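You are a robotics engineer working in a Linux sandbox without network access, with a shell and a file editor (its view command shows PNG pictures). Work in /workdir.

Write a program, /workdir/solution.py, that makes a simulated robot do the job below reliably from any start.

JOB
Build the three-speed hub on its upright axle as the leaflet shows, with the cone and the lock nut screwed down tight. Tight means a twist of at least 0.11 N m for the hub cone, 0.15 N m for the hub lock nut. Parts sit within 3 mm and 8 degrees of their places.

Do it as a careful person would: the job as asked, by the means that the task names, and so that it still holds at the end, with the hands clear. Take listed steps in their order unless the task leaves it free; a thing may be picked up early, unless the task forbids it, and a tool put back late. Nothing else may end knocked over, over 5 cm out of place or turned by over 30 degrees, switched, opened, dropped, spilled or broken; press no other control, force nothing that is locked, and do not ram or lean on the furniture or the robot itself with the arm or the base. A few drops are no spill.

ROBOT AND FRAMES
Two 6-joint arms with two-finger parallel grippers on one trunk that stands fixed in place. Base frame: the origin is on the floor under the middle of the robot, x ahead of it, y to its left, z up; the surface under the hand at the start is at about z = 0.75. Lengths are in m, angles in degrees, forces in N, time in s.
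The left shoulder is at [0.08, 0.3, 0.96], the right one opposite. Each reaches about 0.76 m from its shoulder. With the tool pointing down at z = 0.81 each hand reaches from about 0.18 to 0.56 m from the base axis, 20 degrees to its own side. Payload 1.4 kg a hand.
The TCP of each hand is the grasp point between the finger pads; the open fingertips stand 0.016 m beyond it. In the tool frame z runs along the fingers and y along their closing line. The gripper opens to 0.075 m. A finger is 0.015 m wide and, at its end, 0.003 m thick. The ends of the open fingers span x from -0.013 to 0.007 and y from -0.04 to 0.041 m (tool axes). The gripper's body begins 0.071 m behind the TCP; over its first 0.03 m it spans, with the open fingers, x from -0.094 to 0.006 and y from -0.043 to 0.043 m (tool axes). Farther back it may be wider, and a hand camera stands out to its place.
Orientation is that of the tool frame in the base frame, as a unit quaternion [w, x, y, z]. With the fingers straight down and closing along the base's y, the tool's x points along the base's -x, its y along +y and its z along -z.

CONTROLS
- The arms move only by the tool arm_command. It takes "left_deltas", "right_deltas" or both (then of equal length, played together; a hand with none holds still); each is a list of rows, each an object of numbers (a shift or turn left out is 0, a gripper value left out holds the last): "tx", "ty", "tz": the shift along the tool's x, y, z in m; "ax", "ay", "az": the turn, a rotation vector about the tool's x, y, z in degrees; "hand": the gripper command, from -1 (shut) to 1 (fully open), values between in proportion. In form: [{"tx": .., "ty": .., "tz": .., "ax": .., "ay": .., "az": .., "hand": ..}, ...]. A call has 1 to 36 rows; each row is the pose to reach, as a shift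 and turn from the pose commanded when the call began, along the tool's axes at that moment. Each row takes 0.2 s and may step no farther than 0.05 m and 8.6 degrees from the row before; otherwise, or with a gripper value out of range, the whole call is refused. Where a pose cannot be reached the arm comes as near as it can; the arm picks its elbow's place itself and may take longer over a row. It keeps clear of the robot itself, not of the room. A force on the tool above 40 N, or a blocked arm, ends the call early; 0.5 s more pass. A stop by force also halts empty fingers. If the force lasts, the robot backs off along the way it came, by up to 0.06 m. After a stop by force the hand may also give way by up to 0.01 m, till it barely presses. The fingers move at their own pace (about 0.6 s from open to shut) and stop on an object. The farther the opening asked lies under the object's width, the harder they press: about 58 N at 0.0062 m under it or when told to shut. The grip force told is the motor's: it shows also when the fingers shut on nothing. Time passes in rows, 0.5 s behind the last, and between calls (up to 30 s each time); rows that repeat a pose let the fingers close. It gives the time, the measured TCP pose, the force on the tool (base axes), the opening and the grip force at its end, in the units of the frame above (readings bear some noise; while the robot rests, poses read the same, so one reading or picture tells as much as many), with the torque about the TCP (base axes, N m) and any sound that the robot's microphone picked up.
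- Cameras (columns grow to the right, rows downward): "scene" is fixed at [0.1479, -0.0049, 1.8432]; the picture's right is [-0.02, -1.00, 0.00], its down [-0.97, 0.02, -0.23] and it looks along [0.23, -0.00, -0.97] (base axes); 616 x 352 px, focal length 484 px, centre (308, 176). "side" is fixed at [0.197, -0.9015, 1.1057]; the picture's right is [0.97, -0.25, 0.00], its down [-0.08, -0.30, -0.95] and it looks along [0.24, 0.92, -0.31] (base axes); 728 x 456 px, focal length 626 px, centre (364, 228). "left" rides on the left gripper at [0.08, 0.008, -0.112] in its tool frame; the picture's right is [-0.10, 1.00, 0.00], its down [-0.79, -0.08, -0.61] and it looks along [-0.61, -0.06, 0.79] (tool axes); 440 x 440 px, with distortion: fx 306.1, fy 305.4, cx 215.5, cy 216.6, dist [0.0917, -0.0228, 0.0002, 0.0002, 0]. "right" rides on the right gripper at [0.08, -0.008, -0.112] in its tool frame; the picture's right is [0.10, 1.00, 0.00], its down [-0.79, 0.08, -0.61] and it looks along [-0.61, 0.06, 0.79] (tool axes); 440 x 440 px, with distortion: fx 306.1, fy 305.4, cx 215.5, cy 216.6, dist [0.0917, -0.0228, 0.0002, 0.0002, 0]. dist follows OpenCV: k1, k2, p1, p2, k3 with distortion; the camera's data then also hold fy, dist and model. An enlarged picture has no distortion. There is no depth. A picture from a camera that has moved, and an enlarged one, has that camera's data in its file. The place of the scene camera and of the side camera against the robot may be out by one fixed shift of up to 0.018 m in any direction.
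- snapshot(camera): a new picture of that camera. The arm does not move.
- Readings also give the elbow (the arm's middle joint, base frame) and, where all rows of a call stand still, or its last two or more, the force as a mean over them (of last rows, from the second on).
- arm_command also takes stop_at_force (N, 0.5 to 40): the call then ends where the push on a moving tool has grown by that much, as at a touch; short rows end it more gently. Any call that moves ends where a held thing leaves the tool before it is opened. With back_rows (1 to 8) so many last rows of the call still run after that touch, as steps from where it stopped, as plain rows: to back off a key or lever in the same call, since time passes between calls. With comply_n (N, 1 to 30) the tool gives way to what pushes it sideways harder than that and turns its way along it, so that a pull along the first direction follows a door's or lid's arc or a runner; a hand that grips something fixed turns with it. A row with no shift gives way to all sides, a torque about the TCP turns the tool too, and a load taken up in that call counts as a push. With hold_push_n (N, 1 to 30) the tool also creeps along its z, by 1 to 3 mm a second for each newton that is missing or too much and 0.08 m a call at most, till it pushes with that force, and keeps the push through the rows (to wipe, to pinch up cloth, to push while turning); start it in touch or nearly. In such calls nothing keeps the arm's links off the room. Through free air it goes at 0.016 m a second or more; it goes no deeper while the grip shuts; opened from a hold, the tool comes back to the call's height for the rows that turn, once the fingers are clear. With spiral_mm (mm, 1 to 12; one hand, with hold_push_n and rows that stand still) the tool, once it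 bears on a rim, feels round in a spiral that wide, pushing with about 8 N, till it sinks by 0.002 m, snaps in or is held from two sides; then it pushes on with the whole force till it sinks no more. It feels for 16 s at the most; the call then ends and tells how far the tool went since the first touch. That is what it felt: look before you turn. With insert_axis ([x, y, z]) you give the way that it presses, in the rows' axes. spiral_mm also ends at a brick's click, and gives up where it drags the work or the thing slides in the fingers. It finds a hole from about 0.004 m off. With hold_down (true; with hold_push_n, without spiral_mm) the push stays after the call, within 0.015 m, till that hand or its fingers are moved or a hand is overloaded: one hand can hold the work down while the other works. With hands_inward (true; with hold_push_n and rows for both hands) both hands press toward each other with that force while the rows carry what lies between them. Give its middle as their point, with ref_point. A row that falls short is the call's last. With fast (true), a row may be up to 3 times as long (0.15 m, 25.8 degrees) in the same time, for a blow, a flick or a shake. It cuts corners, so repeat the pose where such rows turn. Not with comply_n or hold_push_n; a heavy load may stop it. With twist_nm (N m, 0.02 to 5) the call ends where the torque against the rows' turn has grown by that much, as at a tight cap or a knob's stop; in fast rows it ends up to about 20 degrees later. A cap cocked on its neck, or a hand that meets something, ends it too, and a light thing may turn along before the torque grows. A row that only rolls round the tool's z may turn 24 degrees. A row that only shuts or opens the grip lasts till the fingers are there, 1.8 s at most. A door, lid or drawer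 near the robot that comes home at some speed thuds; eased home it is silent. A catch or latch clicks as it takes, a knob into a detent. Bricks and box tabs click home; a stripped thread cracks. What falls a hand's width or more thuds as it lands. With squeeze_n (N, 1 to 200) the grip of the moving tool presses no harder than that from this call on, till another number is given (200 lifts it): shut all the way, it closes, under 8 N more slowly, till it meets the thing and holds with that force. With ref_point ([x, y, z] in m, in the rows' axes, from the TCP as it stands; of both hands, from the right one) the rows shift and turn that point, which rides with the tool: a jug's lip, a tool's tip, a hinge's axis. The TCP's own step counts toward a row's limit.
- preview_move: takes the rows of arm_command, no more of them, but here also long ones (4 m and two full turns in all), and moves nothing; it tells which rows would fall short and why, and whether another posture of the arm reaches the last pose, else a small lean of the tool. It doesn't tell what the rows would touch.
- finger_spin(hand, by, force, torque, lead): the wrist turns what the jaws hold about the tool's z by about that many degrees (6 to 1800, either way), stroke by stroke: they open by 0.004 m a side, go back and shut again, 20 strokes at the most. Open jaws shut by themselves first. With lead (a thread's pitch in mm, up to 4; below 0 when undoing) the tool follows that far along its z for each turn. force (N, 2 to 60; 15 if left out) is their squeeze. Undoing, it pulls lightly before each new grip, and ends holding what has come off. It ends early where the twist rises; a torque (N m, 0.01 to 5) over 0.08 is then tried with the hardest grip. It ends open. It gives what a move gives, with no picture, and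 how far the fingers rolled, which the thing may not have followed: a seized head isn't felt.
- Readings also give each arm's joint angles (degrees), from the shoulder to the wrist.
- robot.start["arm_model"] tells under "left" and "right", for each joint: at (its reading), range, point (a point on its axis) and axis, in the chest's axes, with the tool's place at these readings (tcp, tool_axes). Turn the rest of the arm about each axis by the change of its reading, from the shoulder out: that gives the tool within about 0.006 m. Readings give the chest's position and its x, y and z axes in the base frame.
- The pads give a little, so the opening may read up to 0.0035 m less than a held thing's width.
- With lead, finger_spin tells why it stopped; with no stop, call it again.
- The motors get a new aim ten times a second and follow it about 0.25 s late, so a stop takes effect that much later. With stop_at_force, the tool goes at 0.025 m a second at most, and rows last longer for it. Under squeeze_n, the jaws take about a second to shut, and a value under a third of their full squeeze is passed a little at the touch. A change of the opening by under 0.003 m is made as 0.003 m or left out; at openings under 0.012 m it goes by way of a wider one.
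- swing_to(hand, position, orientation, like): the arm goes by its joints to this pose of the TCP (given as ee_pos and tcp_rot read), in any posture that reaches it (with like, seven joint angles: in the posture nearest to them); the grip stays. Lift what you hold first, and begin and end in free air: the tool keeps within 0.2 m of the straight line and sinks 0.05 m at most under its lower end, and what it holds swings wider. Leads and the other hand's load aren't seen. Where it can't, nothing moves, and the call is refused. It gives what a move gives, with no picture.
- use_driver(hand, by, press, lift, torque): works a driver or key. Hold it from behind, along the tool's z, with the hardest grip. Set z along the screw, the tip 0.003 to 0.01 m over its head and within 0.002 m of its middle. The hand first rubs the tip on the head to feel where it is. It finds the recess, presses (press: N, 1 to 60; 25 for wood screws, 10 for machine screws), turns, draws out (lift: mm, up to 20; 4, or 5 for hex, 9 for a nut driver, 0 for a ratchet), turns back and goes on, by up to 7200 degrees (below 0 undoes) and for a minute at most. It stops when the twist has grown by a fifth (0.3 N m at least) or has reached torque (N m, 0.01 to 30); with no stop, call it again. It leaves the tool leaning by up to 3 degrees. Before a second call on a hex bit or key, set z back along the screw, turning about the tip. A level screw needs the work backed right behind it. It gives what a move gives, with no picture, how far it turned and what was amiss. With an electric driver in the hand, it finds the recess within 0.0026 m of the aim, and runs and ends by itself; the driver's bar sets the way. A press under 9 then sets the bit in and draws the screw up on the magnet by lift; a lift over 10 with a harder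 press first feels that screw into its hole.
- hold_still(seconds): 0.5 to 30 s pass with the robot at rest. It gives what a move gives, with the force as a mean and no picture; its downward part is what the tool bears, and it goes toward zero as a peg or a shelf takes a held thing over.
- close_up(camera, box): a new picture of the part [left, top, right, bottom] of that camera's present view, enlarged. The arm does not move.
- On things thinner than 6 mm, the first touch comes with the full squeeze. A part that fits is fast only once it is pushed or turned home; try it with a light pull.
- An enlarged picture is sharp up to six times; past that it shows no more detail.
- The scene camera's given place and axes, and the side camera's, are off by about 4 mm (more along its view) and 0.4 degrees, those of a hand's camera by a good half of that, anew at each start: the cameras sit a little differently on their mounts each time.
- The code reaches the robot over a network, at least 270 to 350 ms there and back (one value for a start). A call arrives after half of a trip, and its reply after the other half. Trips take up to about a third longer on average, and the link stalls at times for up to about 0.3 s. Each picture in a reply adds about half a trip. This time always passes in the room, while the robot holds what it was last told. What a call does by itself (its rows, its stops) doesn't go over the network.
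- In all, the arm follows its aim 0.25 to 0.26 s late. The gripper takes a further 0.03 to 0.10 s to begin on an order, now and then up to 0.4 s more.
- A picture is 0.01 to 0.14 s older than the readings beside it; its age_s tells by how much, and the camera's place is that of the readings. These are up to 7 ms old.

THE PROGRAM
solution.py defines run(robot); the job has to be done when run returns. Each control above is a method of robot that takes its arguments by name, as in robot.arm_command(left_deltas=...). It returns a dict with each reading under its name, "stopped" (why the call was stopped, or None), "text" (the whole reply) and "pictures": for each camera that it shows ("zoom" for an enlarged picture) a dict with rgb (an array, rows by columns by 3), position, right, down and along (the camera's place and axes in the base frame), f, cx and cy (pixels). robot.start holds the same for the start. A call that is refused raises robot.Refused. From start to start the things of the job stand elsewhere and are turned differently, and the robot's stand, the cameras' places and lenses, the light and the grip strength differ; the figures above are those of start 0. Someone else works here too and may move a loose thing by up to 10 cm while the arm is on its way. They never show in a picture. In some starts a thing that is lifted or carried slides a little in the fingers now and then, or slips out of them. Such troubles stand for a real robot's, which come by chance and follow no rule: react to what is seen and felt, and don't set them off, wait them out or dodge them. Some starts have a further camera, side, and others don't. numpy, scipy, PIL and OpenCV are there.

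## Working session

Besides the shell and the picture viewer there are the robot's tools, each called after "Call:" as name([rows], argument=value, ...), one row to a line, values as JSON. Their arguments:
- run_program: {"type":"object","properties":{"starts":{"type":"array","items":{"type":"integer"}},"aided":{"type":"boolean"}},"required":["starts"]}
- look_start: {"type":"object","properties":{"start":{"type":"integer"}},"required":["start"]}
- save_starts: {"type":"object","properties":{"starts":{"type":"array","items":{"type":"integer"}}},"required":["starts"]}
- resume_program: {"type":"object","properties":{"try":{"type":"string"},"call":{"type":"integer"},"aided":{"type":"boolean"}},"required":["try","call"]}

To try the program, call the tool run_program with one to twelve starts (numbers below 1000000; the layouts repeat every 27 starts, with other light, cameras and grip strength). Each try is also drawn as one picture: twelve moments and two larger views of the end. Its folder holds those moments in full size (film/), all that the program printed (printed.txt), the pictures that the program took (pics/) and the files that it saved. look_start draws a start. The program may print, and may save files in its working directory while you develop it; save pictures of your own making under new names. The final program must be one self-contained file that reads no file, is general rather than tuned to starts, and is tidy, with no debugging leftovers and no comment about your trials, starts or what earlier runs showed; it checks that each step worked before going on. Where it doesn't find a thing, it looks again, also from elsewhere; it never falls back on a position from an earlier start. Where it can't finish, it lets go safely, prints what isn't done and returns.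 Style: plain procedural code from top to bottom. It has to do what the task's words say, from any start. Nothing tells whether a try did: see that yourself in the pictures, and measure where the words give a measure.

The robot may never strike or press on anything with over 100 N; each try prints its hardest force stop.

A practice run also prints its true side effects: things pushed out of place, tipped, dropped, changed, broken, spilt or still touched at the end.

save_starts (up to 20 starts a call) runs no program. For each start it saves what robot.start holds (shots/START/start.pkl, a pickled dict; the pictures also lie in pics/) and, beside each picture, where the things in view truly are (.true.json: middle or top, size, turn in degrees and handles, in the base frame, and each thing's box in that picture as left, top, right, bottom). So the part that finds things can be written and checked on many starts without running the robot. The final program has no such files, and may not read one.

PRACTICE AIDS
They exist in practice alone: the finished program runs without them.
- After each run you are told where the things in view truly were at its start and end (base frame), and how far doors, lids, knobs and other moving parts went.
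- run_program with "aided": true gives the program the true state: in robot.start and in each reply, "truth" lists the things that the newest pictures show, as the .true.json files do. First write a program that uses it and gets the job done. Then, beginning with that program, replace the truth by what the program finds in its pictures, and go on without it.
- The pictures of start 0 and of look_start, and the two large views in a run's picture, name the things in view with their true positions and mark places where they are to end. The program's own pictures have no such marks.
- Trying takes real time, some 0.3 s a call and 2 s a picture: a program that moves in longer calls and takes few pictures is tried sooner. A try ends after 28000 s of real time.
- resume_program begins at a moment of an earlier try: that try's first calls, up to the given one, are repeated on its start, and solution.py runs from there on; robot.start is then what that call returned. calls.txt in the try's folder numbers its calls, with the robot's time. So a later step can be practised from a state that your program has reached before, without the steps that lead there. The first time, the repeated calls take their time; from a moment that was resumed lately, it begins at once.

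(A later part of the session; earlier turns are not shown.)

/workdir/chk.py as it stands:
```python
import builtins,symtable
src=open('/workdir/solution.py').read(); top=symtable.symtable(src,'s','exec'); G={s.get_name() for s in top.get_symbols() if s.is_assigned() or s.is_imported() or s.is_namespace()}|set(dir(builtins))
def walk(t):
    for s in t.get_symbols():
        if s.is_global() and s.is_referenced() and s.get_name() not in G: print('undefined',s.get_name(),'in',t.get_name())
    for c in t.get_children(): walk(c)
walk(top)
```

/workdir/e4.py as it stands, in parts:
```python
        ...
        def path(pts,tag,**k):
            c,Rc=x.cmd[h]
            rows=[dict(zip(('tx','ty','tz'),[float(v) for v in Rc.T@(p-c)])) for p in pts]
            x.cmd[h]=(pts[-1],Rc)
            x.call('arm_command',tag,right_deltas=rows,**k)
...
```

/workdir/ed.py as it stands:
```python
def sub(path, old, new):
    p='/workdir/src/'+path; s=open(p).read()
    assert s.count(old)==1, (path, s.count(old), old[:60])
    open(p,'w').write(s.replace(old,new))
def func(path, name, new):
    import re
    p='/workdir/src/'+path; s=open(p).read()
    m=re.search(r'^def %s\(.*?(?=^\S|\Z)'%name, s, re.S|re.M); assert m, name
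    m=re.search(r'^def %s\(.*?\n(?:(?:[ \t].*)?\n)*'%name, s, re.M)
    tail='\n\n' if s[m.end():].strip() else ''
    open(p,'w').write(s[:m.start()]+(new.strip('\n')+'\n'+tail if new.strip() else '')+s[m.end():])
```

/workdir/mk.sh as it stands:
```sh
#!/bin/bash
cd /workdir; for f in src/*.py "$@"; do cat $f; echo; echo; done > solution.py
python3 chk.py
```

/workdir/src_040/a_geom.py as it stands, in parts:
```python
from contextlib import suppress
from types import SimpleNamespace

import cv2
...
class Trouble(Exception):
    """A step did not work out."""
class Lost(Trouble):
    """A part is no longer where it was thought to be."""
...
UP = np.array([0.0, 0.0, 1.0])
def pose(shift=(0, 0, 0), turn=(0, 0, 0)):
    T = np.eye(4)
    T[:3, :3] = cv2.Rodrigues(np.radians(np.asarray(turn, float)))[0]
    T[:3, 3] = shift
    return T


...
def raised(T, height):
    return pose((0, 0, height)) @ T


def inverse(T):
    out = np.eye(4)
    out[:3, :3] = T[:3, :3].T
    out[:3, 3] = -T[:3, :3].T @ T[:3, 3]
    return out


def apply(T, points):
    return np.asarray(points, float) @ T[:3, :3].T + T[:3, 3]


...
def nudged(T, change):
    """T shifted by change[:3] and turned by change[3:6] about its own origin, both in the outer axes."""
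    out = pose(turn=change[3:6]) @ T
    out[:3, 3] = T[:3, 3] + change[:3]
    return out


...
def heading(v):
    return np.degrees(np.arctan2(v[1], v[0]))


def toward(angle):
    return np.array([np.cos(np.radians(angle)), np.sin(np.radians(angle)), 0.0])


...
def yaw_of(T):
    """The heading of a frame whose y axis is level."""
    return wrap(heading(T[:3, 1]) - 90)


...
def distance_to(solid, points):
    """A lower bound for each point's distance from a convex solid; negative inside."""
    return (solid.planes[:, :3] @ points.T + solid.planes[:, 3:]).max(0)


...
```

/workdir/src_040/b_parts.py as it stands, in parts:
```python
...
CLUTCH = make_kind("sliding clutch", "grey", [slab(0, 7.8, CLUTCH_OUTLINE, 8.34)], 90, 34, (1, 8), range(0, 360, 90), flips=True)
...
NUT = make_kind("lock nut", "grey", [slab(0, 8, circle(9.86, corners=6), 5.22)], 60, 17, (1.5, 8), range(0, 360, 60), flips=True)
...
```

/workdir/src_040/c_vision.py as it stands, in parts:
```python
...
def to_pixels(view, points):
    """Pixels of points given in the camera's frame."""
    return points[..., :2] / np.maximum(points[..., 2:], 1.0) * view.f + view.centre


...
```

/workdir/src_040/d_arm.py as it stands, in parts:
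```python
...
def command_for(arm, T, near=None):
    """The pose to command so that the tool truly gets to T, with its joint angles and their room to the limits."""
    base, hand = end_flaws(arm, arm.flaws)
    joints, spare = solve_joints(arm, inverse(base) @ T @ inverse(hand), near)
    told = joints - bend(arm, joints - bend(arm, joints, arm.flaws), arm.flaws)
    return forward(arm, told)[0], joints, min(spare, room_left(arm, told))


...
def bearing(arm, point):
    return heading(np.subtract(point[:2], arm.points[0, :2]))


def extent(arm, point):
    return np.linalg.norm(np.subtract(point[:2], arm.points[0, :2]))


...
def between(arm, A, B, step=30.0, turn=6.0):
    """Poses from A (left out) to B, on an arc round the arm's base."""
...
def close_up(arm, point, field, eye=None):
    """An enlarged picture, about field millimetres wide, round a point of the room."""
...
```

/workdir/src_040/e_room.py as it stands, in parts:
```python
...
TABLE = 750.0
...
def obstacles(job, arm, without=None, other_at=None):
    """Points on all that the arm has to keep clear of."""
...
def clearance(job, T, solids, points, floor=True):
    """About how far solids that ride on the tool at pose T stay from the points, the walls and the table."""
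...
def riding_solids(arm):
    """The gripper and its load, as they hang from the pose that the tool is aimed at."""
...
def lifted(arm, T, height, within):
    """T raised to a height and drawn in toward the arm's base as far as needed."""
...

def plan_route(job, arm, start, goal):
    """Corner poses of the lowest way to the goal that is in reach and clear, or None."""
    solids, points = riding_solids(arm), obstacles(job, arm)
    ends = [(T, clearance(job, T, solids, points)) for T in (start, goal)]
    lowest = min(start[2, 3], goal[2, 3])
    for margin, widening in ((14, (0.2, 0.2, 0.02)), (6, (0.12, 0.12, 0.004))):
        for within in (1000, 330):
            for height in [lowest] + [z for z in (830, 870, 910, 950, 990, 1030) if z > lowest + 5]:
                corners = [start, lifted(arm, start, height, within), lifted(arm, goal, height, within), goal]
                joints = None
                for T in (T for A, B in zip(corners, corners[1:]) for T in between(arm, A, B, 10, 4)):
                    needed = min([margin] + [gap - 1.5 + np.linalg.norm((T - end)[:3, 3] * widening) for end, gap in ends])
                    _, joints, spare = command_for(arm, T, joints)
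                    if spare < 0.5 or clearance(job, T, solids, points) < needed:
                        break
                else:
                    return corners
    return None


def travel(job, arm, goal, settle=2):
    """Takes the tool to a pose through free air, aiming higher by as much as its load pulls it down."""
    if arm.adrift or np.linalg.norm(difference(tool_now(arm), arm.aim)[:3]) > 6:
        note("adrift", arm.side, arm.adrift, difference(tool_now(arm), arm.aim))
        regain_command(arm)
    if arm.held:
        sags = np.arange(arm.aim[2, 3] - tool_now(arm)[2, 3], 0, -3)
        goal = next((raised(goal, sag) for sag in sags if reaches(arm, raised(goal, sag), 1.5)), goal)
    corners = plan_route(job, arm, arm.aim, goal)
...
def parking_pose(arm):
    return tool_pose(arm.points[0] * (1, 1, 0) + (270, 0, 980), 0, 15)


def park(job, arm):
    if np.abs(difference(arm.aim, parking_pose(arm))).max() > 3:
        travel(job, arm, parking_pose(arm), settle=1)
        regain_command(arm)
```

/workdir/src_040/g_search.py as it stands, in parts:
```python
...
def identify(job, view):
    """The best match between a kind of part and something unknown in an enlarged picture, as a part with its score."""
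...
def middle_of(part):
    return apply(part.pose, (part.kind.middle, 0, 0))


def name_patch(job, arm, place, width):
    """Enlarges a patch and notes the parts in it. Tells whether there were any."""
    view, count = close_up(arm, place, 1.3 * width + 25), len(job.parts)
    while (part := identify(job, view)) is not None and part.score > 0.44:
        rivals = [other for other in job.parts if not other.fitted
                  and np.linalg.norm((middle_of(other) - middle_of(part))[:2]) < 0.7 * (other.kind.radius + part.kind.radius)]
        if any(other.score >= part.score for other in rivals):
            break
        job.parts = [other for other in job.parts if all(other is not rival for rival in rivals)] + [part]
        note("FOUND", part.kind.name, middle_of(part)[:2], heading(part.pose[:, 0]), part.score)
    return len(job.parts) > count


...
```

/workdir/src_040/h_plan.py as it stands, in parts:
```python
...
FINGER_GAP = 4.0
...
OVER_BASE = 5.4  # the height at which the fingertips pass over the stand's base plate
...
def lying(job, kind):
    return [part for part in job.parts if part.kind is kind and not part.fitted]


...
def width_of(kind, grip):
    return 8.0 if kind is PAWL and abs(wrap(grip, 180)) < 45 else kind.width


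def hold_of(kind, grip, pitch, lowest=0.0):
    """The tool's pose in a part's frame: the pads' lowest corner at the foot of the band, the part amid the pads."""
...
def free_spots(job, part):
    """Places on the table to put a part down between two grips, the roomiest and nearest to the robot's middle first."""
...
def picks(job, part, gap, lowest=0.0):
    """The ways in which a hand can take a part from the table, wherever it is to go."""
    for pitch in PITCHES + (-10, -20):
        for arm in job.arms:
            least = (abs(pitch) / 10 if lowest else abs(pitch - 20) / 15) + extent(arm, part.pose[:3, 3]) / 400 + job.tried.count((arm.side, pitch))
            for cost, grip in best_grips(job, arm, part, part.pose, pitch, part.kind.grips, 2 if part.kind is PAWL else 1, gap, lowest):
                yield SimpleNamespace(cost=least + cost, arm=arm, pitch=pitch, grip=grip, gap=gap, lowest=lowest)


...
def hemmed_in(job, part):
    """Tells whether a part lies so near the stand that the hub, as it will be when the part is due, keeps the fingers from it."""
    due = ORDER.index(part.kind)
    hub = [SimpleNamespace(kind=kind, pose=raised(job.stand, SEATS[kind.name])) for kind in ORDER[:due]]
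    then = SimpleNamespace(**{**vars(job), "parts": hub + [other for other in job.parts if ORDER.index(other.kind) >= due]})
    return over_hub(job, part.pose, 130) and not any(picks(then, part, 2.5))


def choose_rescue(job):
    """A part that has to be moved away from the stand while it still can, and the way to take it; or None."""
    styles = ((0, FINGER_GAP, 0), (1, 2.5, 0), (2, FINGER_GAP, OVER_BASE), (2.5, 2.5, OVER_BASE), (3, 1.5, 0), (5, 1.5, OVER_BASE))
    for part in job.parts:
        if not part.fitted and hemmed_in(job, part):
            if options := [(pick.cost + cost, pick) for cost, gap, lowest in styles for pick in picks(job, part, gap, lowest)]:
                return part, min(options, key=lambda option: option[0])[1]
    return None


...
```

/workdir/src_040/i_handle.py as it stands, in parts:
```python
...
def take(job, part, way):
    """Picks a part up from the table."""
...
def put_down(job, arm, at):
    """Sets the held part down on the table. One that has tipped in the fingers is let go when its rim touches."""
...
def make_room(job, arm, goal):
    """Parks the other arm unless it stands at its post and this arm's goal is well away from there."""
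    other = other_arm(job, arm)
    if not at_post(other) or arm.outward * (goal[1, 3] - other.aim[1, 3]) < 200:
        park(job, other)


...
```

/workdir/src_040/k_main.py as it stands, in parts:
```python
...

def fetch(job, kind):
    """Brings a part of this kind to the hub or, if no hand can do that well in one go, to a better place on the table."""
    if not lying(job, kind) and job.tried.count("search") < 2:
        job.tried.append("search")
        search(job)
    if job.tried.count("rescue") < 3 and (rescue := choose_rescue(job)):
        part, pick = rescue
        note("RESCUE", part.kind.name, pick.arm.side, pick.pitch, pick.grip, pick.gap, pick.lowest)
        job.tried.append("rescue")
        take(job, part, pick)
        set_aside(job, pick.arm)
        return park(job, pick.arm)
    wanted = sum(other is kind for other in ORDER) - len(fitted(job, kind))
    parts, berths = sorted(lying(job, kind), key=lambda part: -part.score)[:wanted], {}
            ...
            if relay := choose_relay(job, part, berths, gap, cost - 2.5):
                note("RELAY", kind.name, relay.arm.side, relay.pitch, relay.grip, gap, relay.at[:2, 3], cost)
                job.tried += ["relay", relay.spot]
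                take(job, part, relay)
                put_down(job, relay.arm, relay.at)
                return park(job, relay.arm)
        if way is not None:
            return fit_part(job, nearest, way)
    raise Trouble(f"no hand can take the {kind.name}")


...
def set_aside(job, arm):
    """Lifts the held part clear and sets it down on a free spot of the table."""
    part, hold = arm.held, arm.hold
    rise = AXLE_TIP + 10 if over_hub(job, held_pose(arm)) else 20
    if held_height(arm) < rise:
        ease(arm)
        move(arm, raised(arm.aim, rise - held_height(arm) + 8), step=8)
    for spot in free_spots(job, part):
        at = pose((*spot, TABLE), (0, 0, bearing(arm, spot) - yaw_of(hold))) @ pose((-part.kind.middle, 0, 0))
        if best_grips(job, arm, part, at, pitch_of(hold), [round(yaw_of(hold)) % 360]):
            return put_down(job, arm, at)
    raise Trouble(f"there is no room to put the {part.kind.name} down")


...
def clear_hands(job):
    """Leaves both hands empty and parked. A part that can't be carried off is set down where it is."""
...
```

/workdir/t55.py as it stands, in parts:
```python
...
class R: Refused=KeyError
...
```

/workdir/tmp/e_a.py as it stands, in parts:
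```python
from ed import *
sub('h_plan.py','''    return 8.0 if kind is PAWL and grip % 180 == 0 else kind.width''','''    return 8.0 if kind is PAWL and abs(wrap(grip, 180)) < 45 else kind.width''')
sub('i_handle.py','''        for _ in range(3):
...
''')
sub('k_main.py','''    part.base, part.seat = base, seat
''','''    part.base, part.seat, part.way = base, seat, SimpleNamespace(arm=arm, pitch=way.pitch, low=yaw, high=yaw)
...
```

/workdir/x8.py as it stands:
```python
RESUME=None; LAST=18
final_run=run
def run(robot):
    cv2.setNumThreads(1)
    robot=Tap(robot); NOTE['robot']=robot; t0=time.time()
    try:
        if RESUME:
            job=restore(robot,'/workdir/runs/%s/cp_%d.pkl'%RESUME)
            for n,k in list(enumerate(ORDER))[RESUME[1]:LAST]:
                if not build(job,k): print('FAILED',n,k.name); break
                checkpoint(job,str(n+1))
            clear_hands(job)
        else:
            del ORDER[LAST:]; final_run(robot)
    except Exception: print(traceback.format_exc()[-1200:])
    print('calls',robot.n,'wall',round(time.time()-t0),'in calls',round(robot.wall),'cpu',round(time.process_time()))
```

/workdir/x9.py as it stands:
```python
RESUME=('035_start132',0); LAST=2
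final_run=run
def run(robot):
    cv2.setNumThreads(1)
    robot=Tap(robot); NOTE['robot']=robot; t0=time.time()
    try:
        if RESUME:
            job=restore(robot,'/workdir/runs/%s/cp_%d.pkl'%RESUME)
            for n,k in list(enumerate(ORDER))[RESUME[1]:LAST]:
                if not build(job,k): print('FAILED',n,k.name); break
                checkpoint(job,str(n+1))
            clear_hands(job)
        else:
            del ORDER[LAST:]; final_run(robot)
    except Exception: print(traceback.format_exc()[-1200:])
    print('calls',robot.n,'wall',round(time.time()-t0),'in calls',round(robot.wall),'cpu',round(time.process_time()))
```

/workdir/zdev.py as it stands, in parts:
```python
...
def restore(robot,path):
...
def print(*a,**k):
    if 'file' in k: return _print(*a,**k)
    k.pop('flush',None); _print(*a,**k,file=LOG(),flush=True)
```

```bash
cd /workdir && cat > t75.py <<'E'
exec(open('t55.py').read().split("def dataset")[0])
rows={}
for d in sorted(glob.glob('runs/03[245]_start*')+glob.glob('runs/040_start*')):
    s=int(d.split('start')[1]); job=restore(R(),d+'/cp_0.pkl')
    near=[]
    for p in job.parts:
        q=apply(inverse(job.stand),middle_of(p))[:2]; gap=np.linalg.norm(np.maximum(np.abs(q)-(35,55),0))-p.kind.radius
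        if gap<9: near.append('%s(%d,%d)%d'%(p.kind.name.split()[-1],*q,gap))
    rows.setdefault(s%27,[]).append(' '.join(sorted(near)))
for k in sorted(rows): print(k,' | '.join(rows[k]))
E
python3 t75.py
```

```text
0 plate(-58,13)3 | plate(-58,12)3
1 clutch(55,-29)3 gear(-37,-67)5 pawl(-43,27)0 | clutch(56,-29)4 gear(-36,-68)6 pawl(-45,28)0
2 
3  | ring(8,-80)1
4  | 
5 
6 gear(-43,-62)4 shell(71,1)0 | gear(-44,-63)5 shell(71,0)0
7 
8 carrier(-29,79)3 | carrier(-26,80)4 clutch(-60,-50)8
9 pawl(19,-72)8 spring(-48,-39)2 | pawl(20,-71)6 spring(-48,-37)2
10 cage(-5,68)2
11 pawl(43,62)2 | pawl(45,63)4
12 
13 gear(-22,70)7 | gear(-22,68)6
14  | 
15  |  | 
16 ring(60,-59)1 | ring(60,-59)1
17 
18 cone(28,74)6 gear(-50,-17)8 nut(42,-7)-2 | cone(28,74)7 gear(-49,-16)7 nut(42,-7)-1
19 shell(9,-87)-3
20 cage(17,-72)6 clutch(-54,28)2
21 carrier(-2,77)2
22 clutch(60,-1)8 | clutch(59,0)7 | clutch(59,-3)7
23 gear(-47,29)5 pawl(4,-62)-1 | gear(-47,29)5 pawl(4,-62)-1
24 cage(13,75)7 pawl(44,18)0 | pawl(43,17)0 | pawl(46,22)2
25 clutch(-52,-57)0 | clutch(-52,-57)0
26 clutch(37,-78)6 | clutch(37,-78)6
```

```bash
cd /workdir && awk '/^[0-9]+ /{n=$1} n>=110&&n<=140' runs/032_start18/log.txt | cut -c1-150 | grep -v "identify\|scan" | head -24; for f in $(grep -l "no clear way" runs/0{32,34,35,40}_start*/log.txt); do grep -B1 "no clear way" $f | grep -v "Trouble\|^--" | cut -c1-75 | sed "s|^|$(basename $(dirname $f)) |"; done
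```

```text
110 158 FOUND brass ball ring [446.98 423.6] -0.0 0.77
110 158 MISSING [] 18 STAND [489.19 106.98]
CHECKPOINT 0 call 110 t 158.3
110 158 RESCUE lock nut left 10 300 2.5 5.4
Trouble: the left arm has no clear way.
113 168 RESCUE lock nut left 10 300 2.5 5.4
Trouble: the left arm has no clear way.
114 172 RESCUE lock nut left -10 60 2.5 5.4
117 181 look left lock nut 0.87 [2.46 -7.52 0.89 0.09 -0.2 -0.56]
118 184 steer [1.6 -9.3 -6.2] [-0.3 -0.2 0.8] [-0.3 -0.2 0.8 0. 0.5 -0.5]
120 186 steer [-0.3 -0.3 -3.7] [-0.3 0.1 0.3] [-0.3 0.1 0.3 0. -0.2 -0.3]
121 186 look left lock nut 0.87 [0.58 -0.49 -0.24 0.23 0.16 0.2]
122 188 width 16.3 12.6
124 190 hand left lock nut 0.82 [0.28 0.82 -0.12 0.18 -0.22 -0.16]
   [call 125 arm_command] stopped=None ['left hand out of reach, approached as far as the arm can: row 17 (row 17: joint 4 at its end (1 is at the sho
125 195 adrift left True [0. 0. 0. 0. 0. 0.]
134 213 lower -2 [-1.5 1.2 22.1 0.3] [-1.6 2. 18.1 0.3] [-1.2 0.9 9.9 2.] [-1.7 0.8 3.6 1.2] [-1.2 1.7 1.8 3.8] [-1.1 -0.2 1.8 3.]
138 217 look left lock nut 0.88 [1.86 1.1 2.43 -0.14 -0.24 0.19]
140 223 WAY large ball cage left 45 330 4.0 -14.22 2.09
032_start18 110 158 RESCUE lock nut left 10 300 2.5 5.4
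032_start18 113 168 RESCUE lock nut left 10 300 2.5 5.4
032_start22 117 166 adrift right False [-2.22 -1.31 -6.76 -0.29 0.63 0.1]
032_start26 363 516 RELAY sliding clutch right 10 0 4.0 [360. 1.89] inf
032_start26 386 555 adrift right False [1.03 -6.77 -4.04 -1.01 0.17 -0.75]
034_start55 389 546 hand right sliding clutch 0.75 [0.37 0.31 -0.83 0.42 -0.56 -0.11]
034_start56 416 588 hand right planet carrier 0.59 [-2.42 0.52 0.66 0.3 -0.11 0.03]
034_start60 1047 1529 adrift right False [-5.66 -4.54 -12.3 -0.91 1.87 0.04]
035_start111 891 1255 hand left blue pawl 0.97 [-0.78 -0.65 1.32 0.58 0.5 -0.45]
035_start130 116 182 adrift right False [-1.58 -1.81 -5.81 -0.13 0.54 -0.06]
035_start134 404 596 RELAY sliding clutch right 10 0 4.0 [340. 21.08] inf
035_start134 423 632 adrift right False [1.42 -5.06 -4.89 -0.36 0.09 -0.29]
040_start136 310 449 adrift right False [-3.42 -0.02 -6.48 -0.18 0.56 0.16]
040_start141 1122 1654 adrift right False [-6.65 -5.23 -15.91 -1.42 2.03 -0.26]
040_start153 116 173 RESCUE lock nut left 10 300 2.5 5.4
040_start153 119 181 RESCUE lock nut left 10 300 2.5 5.4
040_start153 130 204 hand left lock nut 0.73 [0.09 -0.12 -0.5 -0.27 -0.75 -0.41]
040_start157 117 178 adrift right False [-2.54 -0.75 -6.34 -0.25 0.72 -0.07]
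```

```bash
cd /workdir && cat > t76.py <<'E'
exec(open('t55.py').read().split("def dataset")[0])
def note(*a): pass
def meets_body(*a): return False
def why(job,arm,start,goal):
    solids, points = riding_solids(arm), obstacles(job, arm)
    ends = [(T, clearance(job, T, solids, points)) for T in (start, goal)]; print('ends',[round(g,1) for _,g in ends])
    lowest = min(start[2, 3], goal[2, 3]); margin,widening=(6, (0.12, 0.12, 0.004))
    for within in (1000,330):
        for height in [lowest] + [z for z in (830, 870, 910, 950, 990, 1030) if z > lowest + 5]:
            corners = [start, lifted(arm, start, height, within), lifted(arm, goal, height, within), goal]; joints=None; out='ok'
            for leg,T in ((k,T) for k,(A, B) in enumerate(zip(corners, corners[1:])) for T in between(arm, A, B, 10, 4)):
                needed = min([margin] + [gap - 1.5 + np.linalg.norm((T - end)[:3, 3] * widening) for end, gap in ends])
                _, joints, spare = command_for(arm, T, joints); c=clearance(job, T, solids, points)
                if spare < 0.5 or c < needed:
                    L=apply(inverse(T),points); D=np.array([distance_to(s,L) for s in solids]); i,j=np.unravel_index(D.argmin(),D.shape)
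                    out='leg %d at %s spare %.1f gap %.1f need %.1f solid %d pt %s'%(leg,T[:3,3].round(),spare,c,needed,i,points[j].round()); break
            print(' ',within,round(height),out)
def parked(job):
    for a in job.arms: a.aim=parking_pose(a); a.read=command_for(a,a.aim)[0]
def hold_it(job,arm,part,grip,pitch,low,rise=24):
    hold=hold_of(part.kind,grip,pitch,low); arm.aim=raised(part.pose@hold,rise); arm.read=command_for(arm,arm.aim)[0]
    arm.held=part; arm.grip=inverse(hold); arm.hold=hold; arm.width=width_of(part.kind,grip); arm.opening=0
if __name__=='__main__':
    job=restore(R(),'runs/040_start153/cp_0.pkl'); job.tried=[]; parked(job); arm=job.arms[1]
    nut=lying(job,NUT)[0]; arm.width=arm.opening=22
    for gap,low in ((4,0),(2.5,0),(1.5,0),(4,5.4),(2.5,5.4),(1.5,5.4)):
        print('  ',gap,low,[(k.arm.side[0],k.pitch,k.grip,round(k.cost,1)) for k in picks(job,nut,gap,low)])
    why(job,arm,arm.aim,raised(nut.pose@hold_of(NUT,300,10,5.4),18.5))
    nut.pose=pose((3.1,-7.3,0))@nut.pose; hold_it(job,arm,nut,60,-10,5.4)
    sp=free_spots(job,nut)[0]; at=pose((*sp,TABLE),(0,0,bearing(arm,sp)-yaw_of(arm.hold))); print(sp)
    why(job,arm,arm.aim,raised(at,25)@arm.hold)
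E
python3 t76.py
```

```text
   4 0 []
   2.5 0 []
   1.5 0 []
   4 5.4 [('l', -20, 60, np.float64(9.4))]
   2.5 5.4 [('l', 10, 300, np.float64(7.3)), ('l', -10, 60, np.float64(8.7)), ('l', -20, 60, np.float64(9.1))]
   1.5 5.4 [('l', 10, 300, np.float64(7.3)), ('l', -10, 60, np.float64(8.7)), ('l', -20, 60, np.float64(8.8))]
ends [np.float64(66.3), np.float64(1.8)]
  1000 790 leg 1 at [486. 173. 841.] spare 38.3 gap 3.9 need 6.0 solid 8 pt [491. 111. 910.]
  1000 830 leg 1 at [503. 149. 856.] spare 29.9 gap 3.5 need 6.0 solid 6 pt [491. 111. 910.]
  1000 870 leg 1 at [503. 139. 883.] spare 22.8 gap 4.9 need 5.7 solid 5 pt [491. 111. 910.]
  1000 910 leg 1 at [503. 128. 915.] spare 13.3 gap 4.4 need 4.7 solid 4 pt [491. 111. 910.]
  1000 950 leg 2 at [489. 120. 931.] spare 11.0 gap 4.9 need 5.7 solid 4 pt [488. 111. 911.]
  1000 990 leg 2 at [480. 124. 926.] spare 15.3 gap 4.9 need 6.0 solid 4 pt [485. 110. 910.]
  1000 1030 leg 2 at [475. 126. 893.] spare 24.3 gap 2.8 need 6.0 solid 4 pt [486. 104. 910.]
  330 790 leg 1 at [364. 173. 790.] spare 57.7 gap 4.4 need 6.0 solid 0 pt [385. 165. 792.]
  330 830 leg 2 at [390. 162. 824.] spare 50.6 gap 4.9 need 6.0 solid 2 pt [488. 112. 910.]
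  330 870 leg 2 at [422. 148. 842.] spare 43.1 gap 2.2 need 6.0 solid 2 pt [488. 111. 911.]
  330 910 leg 2 at [440. 141. 855.] spare 38.0 gap 4.0 need 6.0 solid 2 pt [488. 111. 911.]
  330 950 leg 2 at [457. 134. 860.] spare 34.3 gap 2.6 need 6.0 solid 2 pt [491. 111. 910.]
  330 990 leg 2 at [462. 132. 871.] spare 31.1 gap 4.8 need 6.0 solid 1 pt [491. 111. 910.]
  330 1030 leg 2 at [471. 128. 875.] spare 28.7 gap 4.3 need 6.0 solid 4 pt [486. 104. 896.]
[360.     7.12]
ends [np.float64(-0.0), np.float64(25.0)]
  1000 795 leg 1 at [530.  89. 795.] spare 19.7 gap -2.6 need -0.7 solid 10 pt [491. 111. 868.]
  1000 830 leg 1 at [530.  89. 830.] spare 13.1 gap -2.9 need -0.6 solid 9 pt [493. 109. 896.]
  1000 870 leg 1 at [517.  82. 870.] spare -0.2 gap 3.2 need 1.2 solid 2 pt [494. 106. 910.]
  1000 910 leg 1 at [504.  94. 910.] spare 1.1 gap -0.0 need 2.3 solid 1 pt [494. 106. 910.]
  1000 950 leg 0 at [526.  98. 823.] spare 19.7 gap -0.6 need -0.2 solid 9 pt [491. 111. 887.]
  1000 990 leg 0 at [531.  96. 804.] spare 21.2 gap -0.9 need -0.9 solid 9 pt [491. 111. 868.]
  1000 1030 leg 0 at [520. 101. 806.] spare 24.5 gap -0.9 need 0.5 solid 2 pt [496. 109. 842.]
  330 795 leg 0 at [517. 102. 795.] spare 27.2 gap -2.8 need 0.9 solid 3 pt [493. 114. 842.]
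  330 830 leg 0 at [518. 101. 799.] spare 26.3 gap -2.2 need 0.8 solid 3 pt [495. 112. 842.]
  330 870 leg 0 at [527.  97. 799.] spare 23.4 gap -0.7 need -0.4 solid 9 pt [491. 111. 863.]
  330 910 leg 0 at [520. 100. 805.] spare 24.6 gap -0.9 need 0.5 solid 2 pt [496. 109. 842.]
  330 950 leg 0 at [521. 100. 808.] spare 23.8 gap 0.2 need 0.3 solid 9 pt [491. 111. 873.]
  330 990 leg 0 at [529.  97. 802.] spare 22.1 gap -0.8 need -0.7 solid 9 pt [491. 111. 868.]
  330 1030 leg 0 at [520. 101. 806.] spare 24.5 gap -0.9 need 0.5 solid 2 pt [496. 109. 842.]
```

```bash
cd /workdir && grep -h -B14 "no clear way" runs/040_start141/log.txt | cut -c1-110 | grep "WAY\|look\|hand\|adrift"; grep -h -A12 "no clear way" runs/040_start141/log.txt | cut -c1-130 | grep -v steer| head -8; grep -h -B8 "no clear way" runs/035_start111/log.txt runs/034_start56/log.txt | grep WAY; cat > t77.py <<'E'
exec(open('t76.py').read().split("if __name__")[0])
job=restore(R(),'runs/040_start136/cp_4.pkl'); job.tried=[]; parked(job); arm=job.arms[0]
p=lying(job,CLUTCH)[0]; sp=np.array([300,-7.4])
p.pose=pose((*sp,750),(0,0,round(bearing(arm,sp)/15)*15)); hold_it(job,arm,p,0,10,0,19); arm.held=None; arm.width=arm.opening=43
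why(job,arm,arm.aim,parking_pose(arm))
E
python3 t77.py
```

```text
1107 1629 WAY hub shell right 30 70 4.0 26.48 3.31
1112 1642 look right hub shell 0.75 [2.36 2.75 -0.98 0.29 0.02 0.]
1118 1649 look right hub shell 0.78 [-0.73 0.5 -0.74 0.27 0.03 0.]
1122 1654 hand right hub shell 0.77 [-1.05 -1.05 0.63 0.46 0.07 -0.]
1122 1654 adrift right False [-6.65 -5.23 -15.91 -1.42 2.03 -0.26]
Trouble: the right arm has no clear way.
1124 1658 adrift right False [-5.76 -4.59 -15.45 -1.42 2.03 -0.26]
1127 1663 adrift right False [-5.74 -4. -16.15 -1.77 2.61 -0.47]
1136 1677 lower -2 [-0.7 0.3 27.8 -2.7] [-1.7 -0.4 21.7 -1.4] [-1.6 0. 15.7 1.] [-2.5 -1.1 10.7 -1.4] [-2.5 -0.7 4.4 -0.6] [-1.1 0
1139 1680 look right hub shell 0.72 [-0.24 -1.24 -0.34 0.26 0.08 -0.]
1143 1687 preview right [290.36 14.3 840.15] 54.09 30.0 5 every row is in reach
1144 1687 preview right [290.18 14.04 839.89] 54.09 35.0 5 every row is in reach
1144 1687 WAY hub shell right 35 70 4.0 16.48 2.13
ends [np.float64(11.2), np.float64(66.2)]
  1000 786 ok
  1000 830 ok
  1000 870 ok
  1000 910 ok
  1000 950 ok
  1000 990 ok
  1000 1030 ok
  330 786 ok
  330 830 ok
  330 870 ok
  330 910 ok
  330 950 ok
  330 990 ok
  330 1030 ok
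```

```bash
cd /workdir && grep -h -B2 "slipped out" runs/0{30,34,35}_start*/log.txt | grep -v "^--\|Trouble" | sed 's/stopped=stopped in//; s/the held thing.*//' | cut -c1-90 | paste - - | cut -c1-170
```

```text
186 247 adrift left False [-7.06 -0.06 -8.34 -0.17 1.77 -0.12]	   [call 188 arm_command]  row 4 (left hand): 
236 340 adrift left False [-6.64 -2.11 -11.19 -0.34 1.87 -0.07]	   [call 238 arm_command]  row 4 (left hand): 
629 928 adrift right False [-6.44 -0.66 -6.54 -0.28 1.46 0.17]	   [call 631 arm_command]  row 4 (right hand): 
1086 1576 width 23.8 58.3	   [call 1087 arm_command]  row 4 (left hand): 
439 669 lower 87.3	   [call 440 arm_command]  row 6 (left hand): 
221 310 width 47.9 52.8	   [call 222 arm_command]  row 4 (left hand): 
235 326 adrift left False [-6.35 0.92 -5.12 0.2 1.66 -0.01]	   [call 237 arm_command]  row 4 (left hand): 
389 531 width 40.0 55.5	   [call 391 arm_command]  row 3 (right hand): 
869 1216 width 36.5 54.6	   [call 871 arm_command]  row 3 (right hand): 
1275 1907 width 23.5 60.0	   [call 1276 arm_command]  row 4 (right hand): 
1010 1423 adrift right False [-5.06 -0.31 -5.13 -0.4 1.38 -0.27]	   [call 1012 arm_command]  row 21 (right hand): 
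1160 1635 width 23.4 59.0	   [call 1161 arm_command]  row 4 (right hand): 
1113 1713 adrift left False [-1.59 4.27 -9.06 1.08 0.53 0.16]	   [call 1115 arm_command]  row 1 (left hand): 
```

```bash
cd /workdir && python3 - <<'E'
import sys; sys.path.insert(0,'/workdir')
from ed import *
func('e_room.py','plan_route','''
def plan_route(job, arm, start, goal):
    """Corner poses of the lowest way to the goal that is in reach and clear, or None. A tight end may get a sidestep."""
    solids, points = riding_solids(arm), obstacles(job, arm)
    ends = [(T, clearance(job, T, solids, points)) for T in (start, goal)]
    lowest = min(start[2, 3], goal[2, 3])
    heights = [lowest] + [z for z in (830, 870, 910, 950, 990, 1030) if z > lowest + 5]

    def is_clear(corners, margin, widening):
        joints = None
        for T in (T for A, B in zip(corners, corners[1:]) for T in between(arm, A, B, 10, 4)):
            needed = min([margin] + [gap - 1.5 + np.linalg.norm((T - end)[:3, 3] * widening) for end, gap in ends])
            _, joints, spare = command_for(arm, T, joints)
            if spare < 0.5 or clearance(job, T, solids, points) < needed:
                return False
        return True

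    steps = [pose(70 * toward(arm.outward * angle) + 20 * UP) for angle in (90, 65, 115, -90, -65, -115, 40, 180)]
    doors = [(step @ start, goal) if ends[0][1] < ends[1][1] else (start, step @ goal) for step in steps]
    for first, last in [(start, goal)] + doors:
        for room in ((14, (0.2, 0.2, 0.02)), (6, (0.12, 0.12, 0.004))):
            if is_clear([start, first], *room) and is_clear([last, goal], *room):
                for within, height in product((1000, 330), heights):
                    corners = [first, lifted(arm, first, height, within), lifted(arm, last, height, within), last]
                    if is_clear(corners, *room):
                        return [start, *corners, goal]
    return None
''')
sub('a_geom.py','from contextlib import suppress\n','from contextlib import suppress\nfrom itertools import product\n')
func('g_search.py','name_patch','''
def cut_off(view, part):
    pixels = to_pixels(view, apply(inverse(view.eye) @ part.pose, part.kind.studs))
    return (pixels < 2).any() or (pixels > np.array(view.rgb.shape[1::-1]) - 3).any()


def name_patch(job, arm, place, width):
    """Enlarges a patch and notes the parts in it. Tells whether there were any."""
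    view, count = close_up(arm, place, 1.3 * width + 25), len(job.parts)
    while (part := identify(job, view)) is not None and part.score > 0.44:
        if cut_off(view, part):
            whole = identify(job, close_up(arm, middle_of(part) + UP * part.kind.height / 2, 2.6 * part.kind.radius + 25))
            part = whole if whole is not None and whole.score > 0.44 else part
        rivals = [other for other in job.parts if not other.fitted
                  and np.linalg.norm((middle_of(other) - middle_of(part))[:2]) < 0.7 * (other.kind.radius + part.kind.radius)]
        if any(other.score >= part.score for other in rivals):
            break
        job.parts = [other for other in job.parts if all(other is not rival for rival in rivals)] + [part]
        note("FOUND", part.kind.name, middle_of(part)[:2], heading(part.pose[:, 0]), part.score)
    return len(job.parts) > count
''')
sub('k_main.py','''    raise Trouble(f"no hand can take the {kind.name}")''','''    raise Lost(parts[0], "lies where no hand can take it")''')
sub('k_main.py','job.tried.count("rescue") < 3','job.tried.count("rescue") < 4')
E
./mk.sh zdev.py x8.py; cat > t78.py <<'E'
exec(open('t76.py').read().split("if __name__")[0])
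import time
def tr(job,arm,goal):
    t=time.time(); c=plan_route(job,arm,arm.aim,goal); print(None if c is None else [tuple(T[:3,3].round().astype(int).tolist()) for T in c],round(time.time()-t,1))
for grip,pitch in ((300,10),(60,-10),(60,-20)):
    job=restore(R(),'runs/040_start153/cp_0.pkl'); job.tried=[]; parked(job); arm=job.arms[1]
    nut=lying(job,NUT)[0]; arm.width=arm.opening=22
    tr(job,arm,raised(nut.pose@hold_of(NUT,grip,pitch,5.4),18.5))
    nut.pose=pose((3.1,-7.3,0))@nut.pose; hold_it(job,arm,nut,grip,pitch,5.4)
    sp=free_spots(job,nut)[0]; at=pose((*sp,TABLE),(0,0,bearing(arm,sp)-yaw_of(arm.hold)))
    tr(job,arm,raised(at,25)@arm.hold)
E
python3 t78.py
```

```text
None 1.2
[(533, 96, 795), (533, 96, 795), (524, 100, 870), (358, 9, 870), (358, 9, 796), (358, 9, 796)] 0.3
[(330, 300, 980), (330, 300, 980), (330, 300, 980), (532, 101, 790), (532, 101, 790), (532, 101, 790)] 0.1
[(535, 94, 795), (535, 164, 815), (429, 194, 990), (167, 196, 990), (360, 7, 796), (360, 7, 796)] 1.0
[(330, 300, 980), (330, 300, 980), (330, 300, 980), (532, 101, 790), (532, 101, 790), (532, 101, 790)] 0.7
None 0.1
```

```bash
cd /workdir && cat > t78.py <<'E'
exec(open('t76.py').read().split("if __name__")[0])
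job=restore(R(),'runs/040_start153/cp_0.pkl'); job.tried=[]; parked(job); arm=job.arms[1]
nut=lying(job,NUT)[0]; arm.width=arm.opening=22
goal=raised(nut.pose@hold_of(NUT,300,10,5.4),18.5)
solids, points = riding_solids(arm), obstacles(job, arm)
for a in range(0,360,30):
  for up in (20,):
    last=pose(70*toward(a)+up*UP)@goal; o=[]
    for T in between(arm,goal,last,10,4):
        L=apply(inverse(T),points); D=np.array([distance_to(s,L) for s in solids]); i,j=np.unravel_index(D.argmin(),D.shape)
        o.append('%.1f/%d/%d'%(D.min(),i,command_for(arm,T)[2]))
    print(a,up,' '.join(o))
for z in range(0,200,20):
    T=raised(goal,z); print(z,round(clearance(job,T,solids,points),1),round(command_for(arm,T)[2]),end='; ')
E
python3 t78.py
```

```text
0 20 6.9/9/15 12.7/9/4 18.0/9/-90 21.0/12/-90 23.9/4/-90 27.4/4/-90 30.1/0/-90 31.5/0/-90
30 20 4.1/9/18 6.3/9/11 8.3/9/1 11.3/9/-90 17.6/9/-90 26.0/9/-90 32.1/9/-90 37.0/0/-90
60 20 0.5/9/21 -1.6/9/20 1.4/9/18 9.7/9/16 18.2/9/13 24.8/8/11 30.1/4/8 32.1/4/5
90 20 -3.6/9/25 -7.9/9/27 -4.6/9/28 1.7/9/30 7.8/9/30 13.7/9/31 19.5/9/31 25.1/6/31
120 20 -5.3/9/28 -13.0/9/32 -16.0/9/33 -13.8/9/34 -11.7/9/35 -9.7/9/37 -7.9/9/37 -6.2/9/38
150 20 -5.3/9/29 -13.2/9/33 -16.3/9/35 -16.4/9/36 -16.0/9/38 -15.3/9/39 -15.4/9/40 -16.0/9/42
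180 20 -3.6/9/28 -8.2/9/32 -13.8/9/34 -15.0/9/36 -16.1/9/37 -16.4/9/38 -16.4/9/40 -15.4/9/41
210 20 -1.0/11/26 -5.9/11/29 -3.2/9/32 -4.9/9/33 -6.8/9/34 -8.7/9/34 -11.6/9/35 -9.2/9/36
240 20 -0.5/11/23 -7.1/11/23 -5.5/11/23 -3.4/11/23 -0.9/11/23 5.4/11/23 13.9/11/23 19.3/9/23
270 20 2.2/11/19 -3.6/11/15 -7.1/11/10 -6.0/11/3 -4.6/11/-90 -3.2/11/-90 -1.3/11/-90 3.4/12/-90
300 20 6.1/11/16 4.2/11/7 2.2/11/-90 0.0/11/-90 -2.3/11/-90 -4.1/11/-90 -5.3/12/-90 -9.8/12/-90
330 20 8.9/9/15 12.6/11/1 14.9/11/-90 11.7/12/-90 9.5/12/-90 10.8/12/-90 13.0/12/-90 15.1/12/-90
0 1.8 23; 20 2.1 20; 40 4.7 16; 60 8.2 11; 80 13.7 0; 100 17.1 -90; 120 20.6 -90; 140 24.1 -90; 160 27.6 -90; 180 36.7 -90; 
```

```bash
cd /workdir && python3 - <<'E'
import sys; sys.path.insert(0,'/workdir')
from ed import *
sub('k_main.py','''            return put_down(job, arm, at)
    raise Trouble(f"there is no room''','''            make_room(job, arm, raised(at, 25) @ hold)
            if plan_route(job, arm, arm.aim, raised(at, 25) @ hold):
                return put_down(job, arm, at)
    raise Trouble(f"there is no room''')
sub('h_plan.py','''            least = (abs(pitch) / 10 if lowest else abs(pitch - 20) / 15) + extent(arm, part.pose[:3, 3]) / 400 + job.tried.count((arm.side, pitch))
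''','''            least = abs(pitch) / 10 if lowest else abs(pitch - 20) / 15
            least += extent(arm, part.pose[:3, 3]) / 400 + 2 * job.tried.count((arm.side, pitch))
''')
E
./mk.sh zdev.py x8.py; cat > t79.py <<'E'
exec(open('t76.py').read().split("if __name__")[0])
import sys
rng=np.random.default_rng(0)
for d in sys.argv[1:]:
    job=restore(R(),'runs/%s/cp_0.pkl'%d); job.tried=[]; parked(job)
    for p in list(job.parts):
        q=apply(inverse(job.stand),middle_of(p))[:2]; gap=np.linalg.norm(np.maximum(np.abs(q)-(35,55),0))-p.kind.radius
        if gap>9: continue
        P=p.pose; out=[]
        for k in range(8):
            p.pose=nudged(P,np.r_[rng.normal(0,2,2),0,0,0,rng.normal(0,3)])
            if not hemmed_in(job,p): out.append('.'); continue
            o=[(pick.cost+c,pick) for c,gap,low in ((0,4,0),(1,2.5,0),(2,4,5.4),(2.5,2.5,5.4),(3,1.5,0),(5,1.5,5.4)) for pick in picks(job,p,gap,low)]
            out.append(str(len(o)))
        p.pose=P
        if set(out)!={'.'}: print(d,p.kind.name,q.round(),' '.join(out),flush=True)
E
(python3 t79.py 040_start153 035_start132 035_start108 040_start136 > tmp/a1 & python3 t79.py 040_start141 035_start116 040_start144 034_start64 040_start146 > tmp/a2 & python3 t79.py 040_start148 040_start151 034_start73 035_start128 034_start75 > tmp/a3 & python3 t79.py 040_start157 035_start131 035_start133 035_start134 034_start57 > tmp/a4 & wait); cat tmp/a[1-4]; nproc
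```

```text
040_start153 lock nut [43. -7.] 9 3 5 8 5 5 9 1
035_start132 blue pawl [43. 17.] . 14 16 0 15 . 10 15
040_start136 sliding clutch [ 57. -29.] . 25 25 33 . . 24 .
040_start136 blue pawl [-45.  28.] 27 . . 37 . . . .
040_start144 red spring [-48. -37.] . . . . . . 69 .
040_start146 blue pawl [45. 64.] . . . 38 37 . . 71
040_start157 sliding clutch [59. -3.] 35 35 23 16 9 17 14 37
035_start131 blue pawl [  5. -63.] . . . . . . 68 60
035_start134 sliding clutch [ 37. -79.] . . . . 32 . . .
2
```

```bash
cd /workdir && python3 - <<'E'
import sys; sys.path.insert(0,'/workdir')
from ed import *
func('h_plan.py','choose_rescue','''
def choose_rescue(job, part):
    """The best way to take a part away from the stand, if need be with a finger over its base plate; or None."""
    styles = ((0, FINGER_GAP, 0), (1, 2.5, 0), (2, FINGER_GAP, OVER_BASE), (2.5, 2.5, OVER_BASE), (3, 1.5, 0), (5, 1.5, OVER_BASE))
    options = [(pick.cost + cost, pick) for cost, gap, lowest in styles for pick in picks(job, part, gap, lowest)]
    return min(options, key=lambda option: option[0])[1] if options else None
''')
sub('k_main.py','''    if job.tried.count("rescue") < 3 and''' if False else '''    if job.tried.count("rescue") < 4 and (rescue := choose_rescue(job)):
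        part, pick = rescue
        note("RESCUE", part.kind.name, pick.arm.side, pick.pitch, pick.grip, pick.gap, pick.lowest)
        job.tried.append("rescue")
        take(job, part, pick)
        set_aside(job, pick.arm)
        return park(job, pick.arm)
''','''    if rescue(job):
        return
''')
sub('k_main.py','''def fetch(job, kind):''','''def rescue(job):
    """Moves a part away from the stand that the growing hub would shut in. Tells whether it has moved one."""
    stuck = [part for part in job.parts if not part.fitted and hemmed_in(job, part)]
    for part in stuck:
        if job.tried.count("rescue") < 4 and (pick := choose_rescue(job, part)):
            note("RESCUE", part.kind.name, pick.arm.side, pick.pitch, pick.grip, pick.gap, pick.lowest)
            job.tried.append("rescue")
            take(job, part, pick)
            set_aside(job, pick.arm)
            park(job, pick.arm)
            return True
    if stuck and "second look" not in job.tried:
        job.tried.append("second look")
        raise Lost(stuck[0], "lies too near the stand")
    return False


def fetch(job, kind):''')
E
sed "s/^RESUME=None; LAST=18/RESUME=None; LAST=2/" x8.py > x9.py; ./mk.sh zdev.py x9.py; grep -n "del ORDER" x9.py
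```

```text
14:            del ORDER[LAST:]; final_run(robot)
```

```bash
cd /workdir && cat > x13.py <<'E'
STOP=1
_cp=checkpoint
class Done(Exception): pass
def checkpoint(job,name):
    _cp(job,name)
    if int(name)>=STOP: clear_hands(job); raise Done()
E
./mk.sh zdev.py x8.py x13.py
```

```text
(no output)
```

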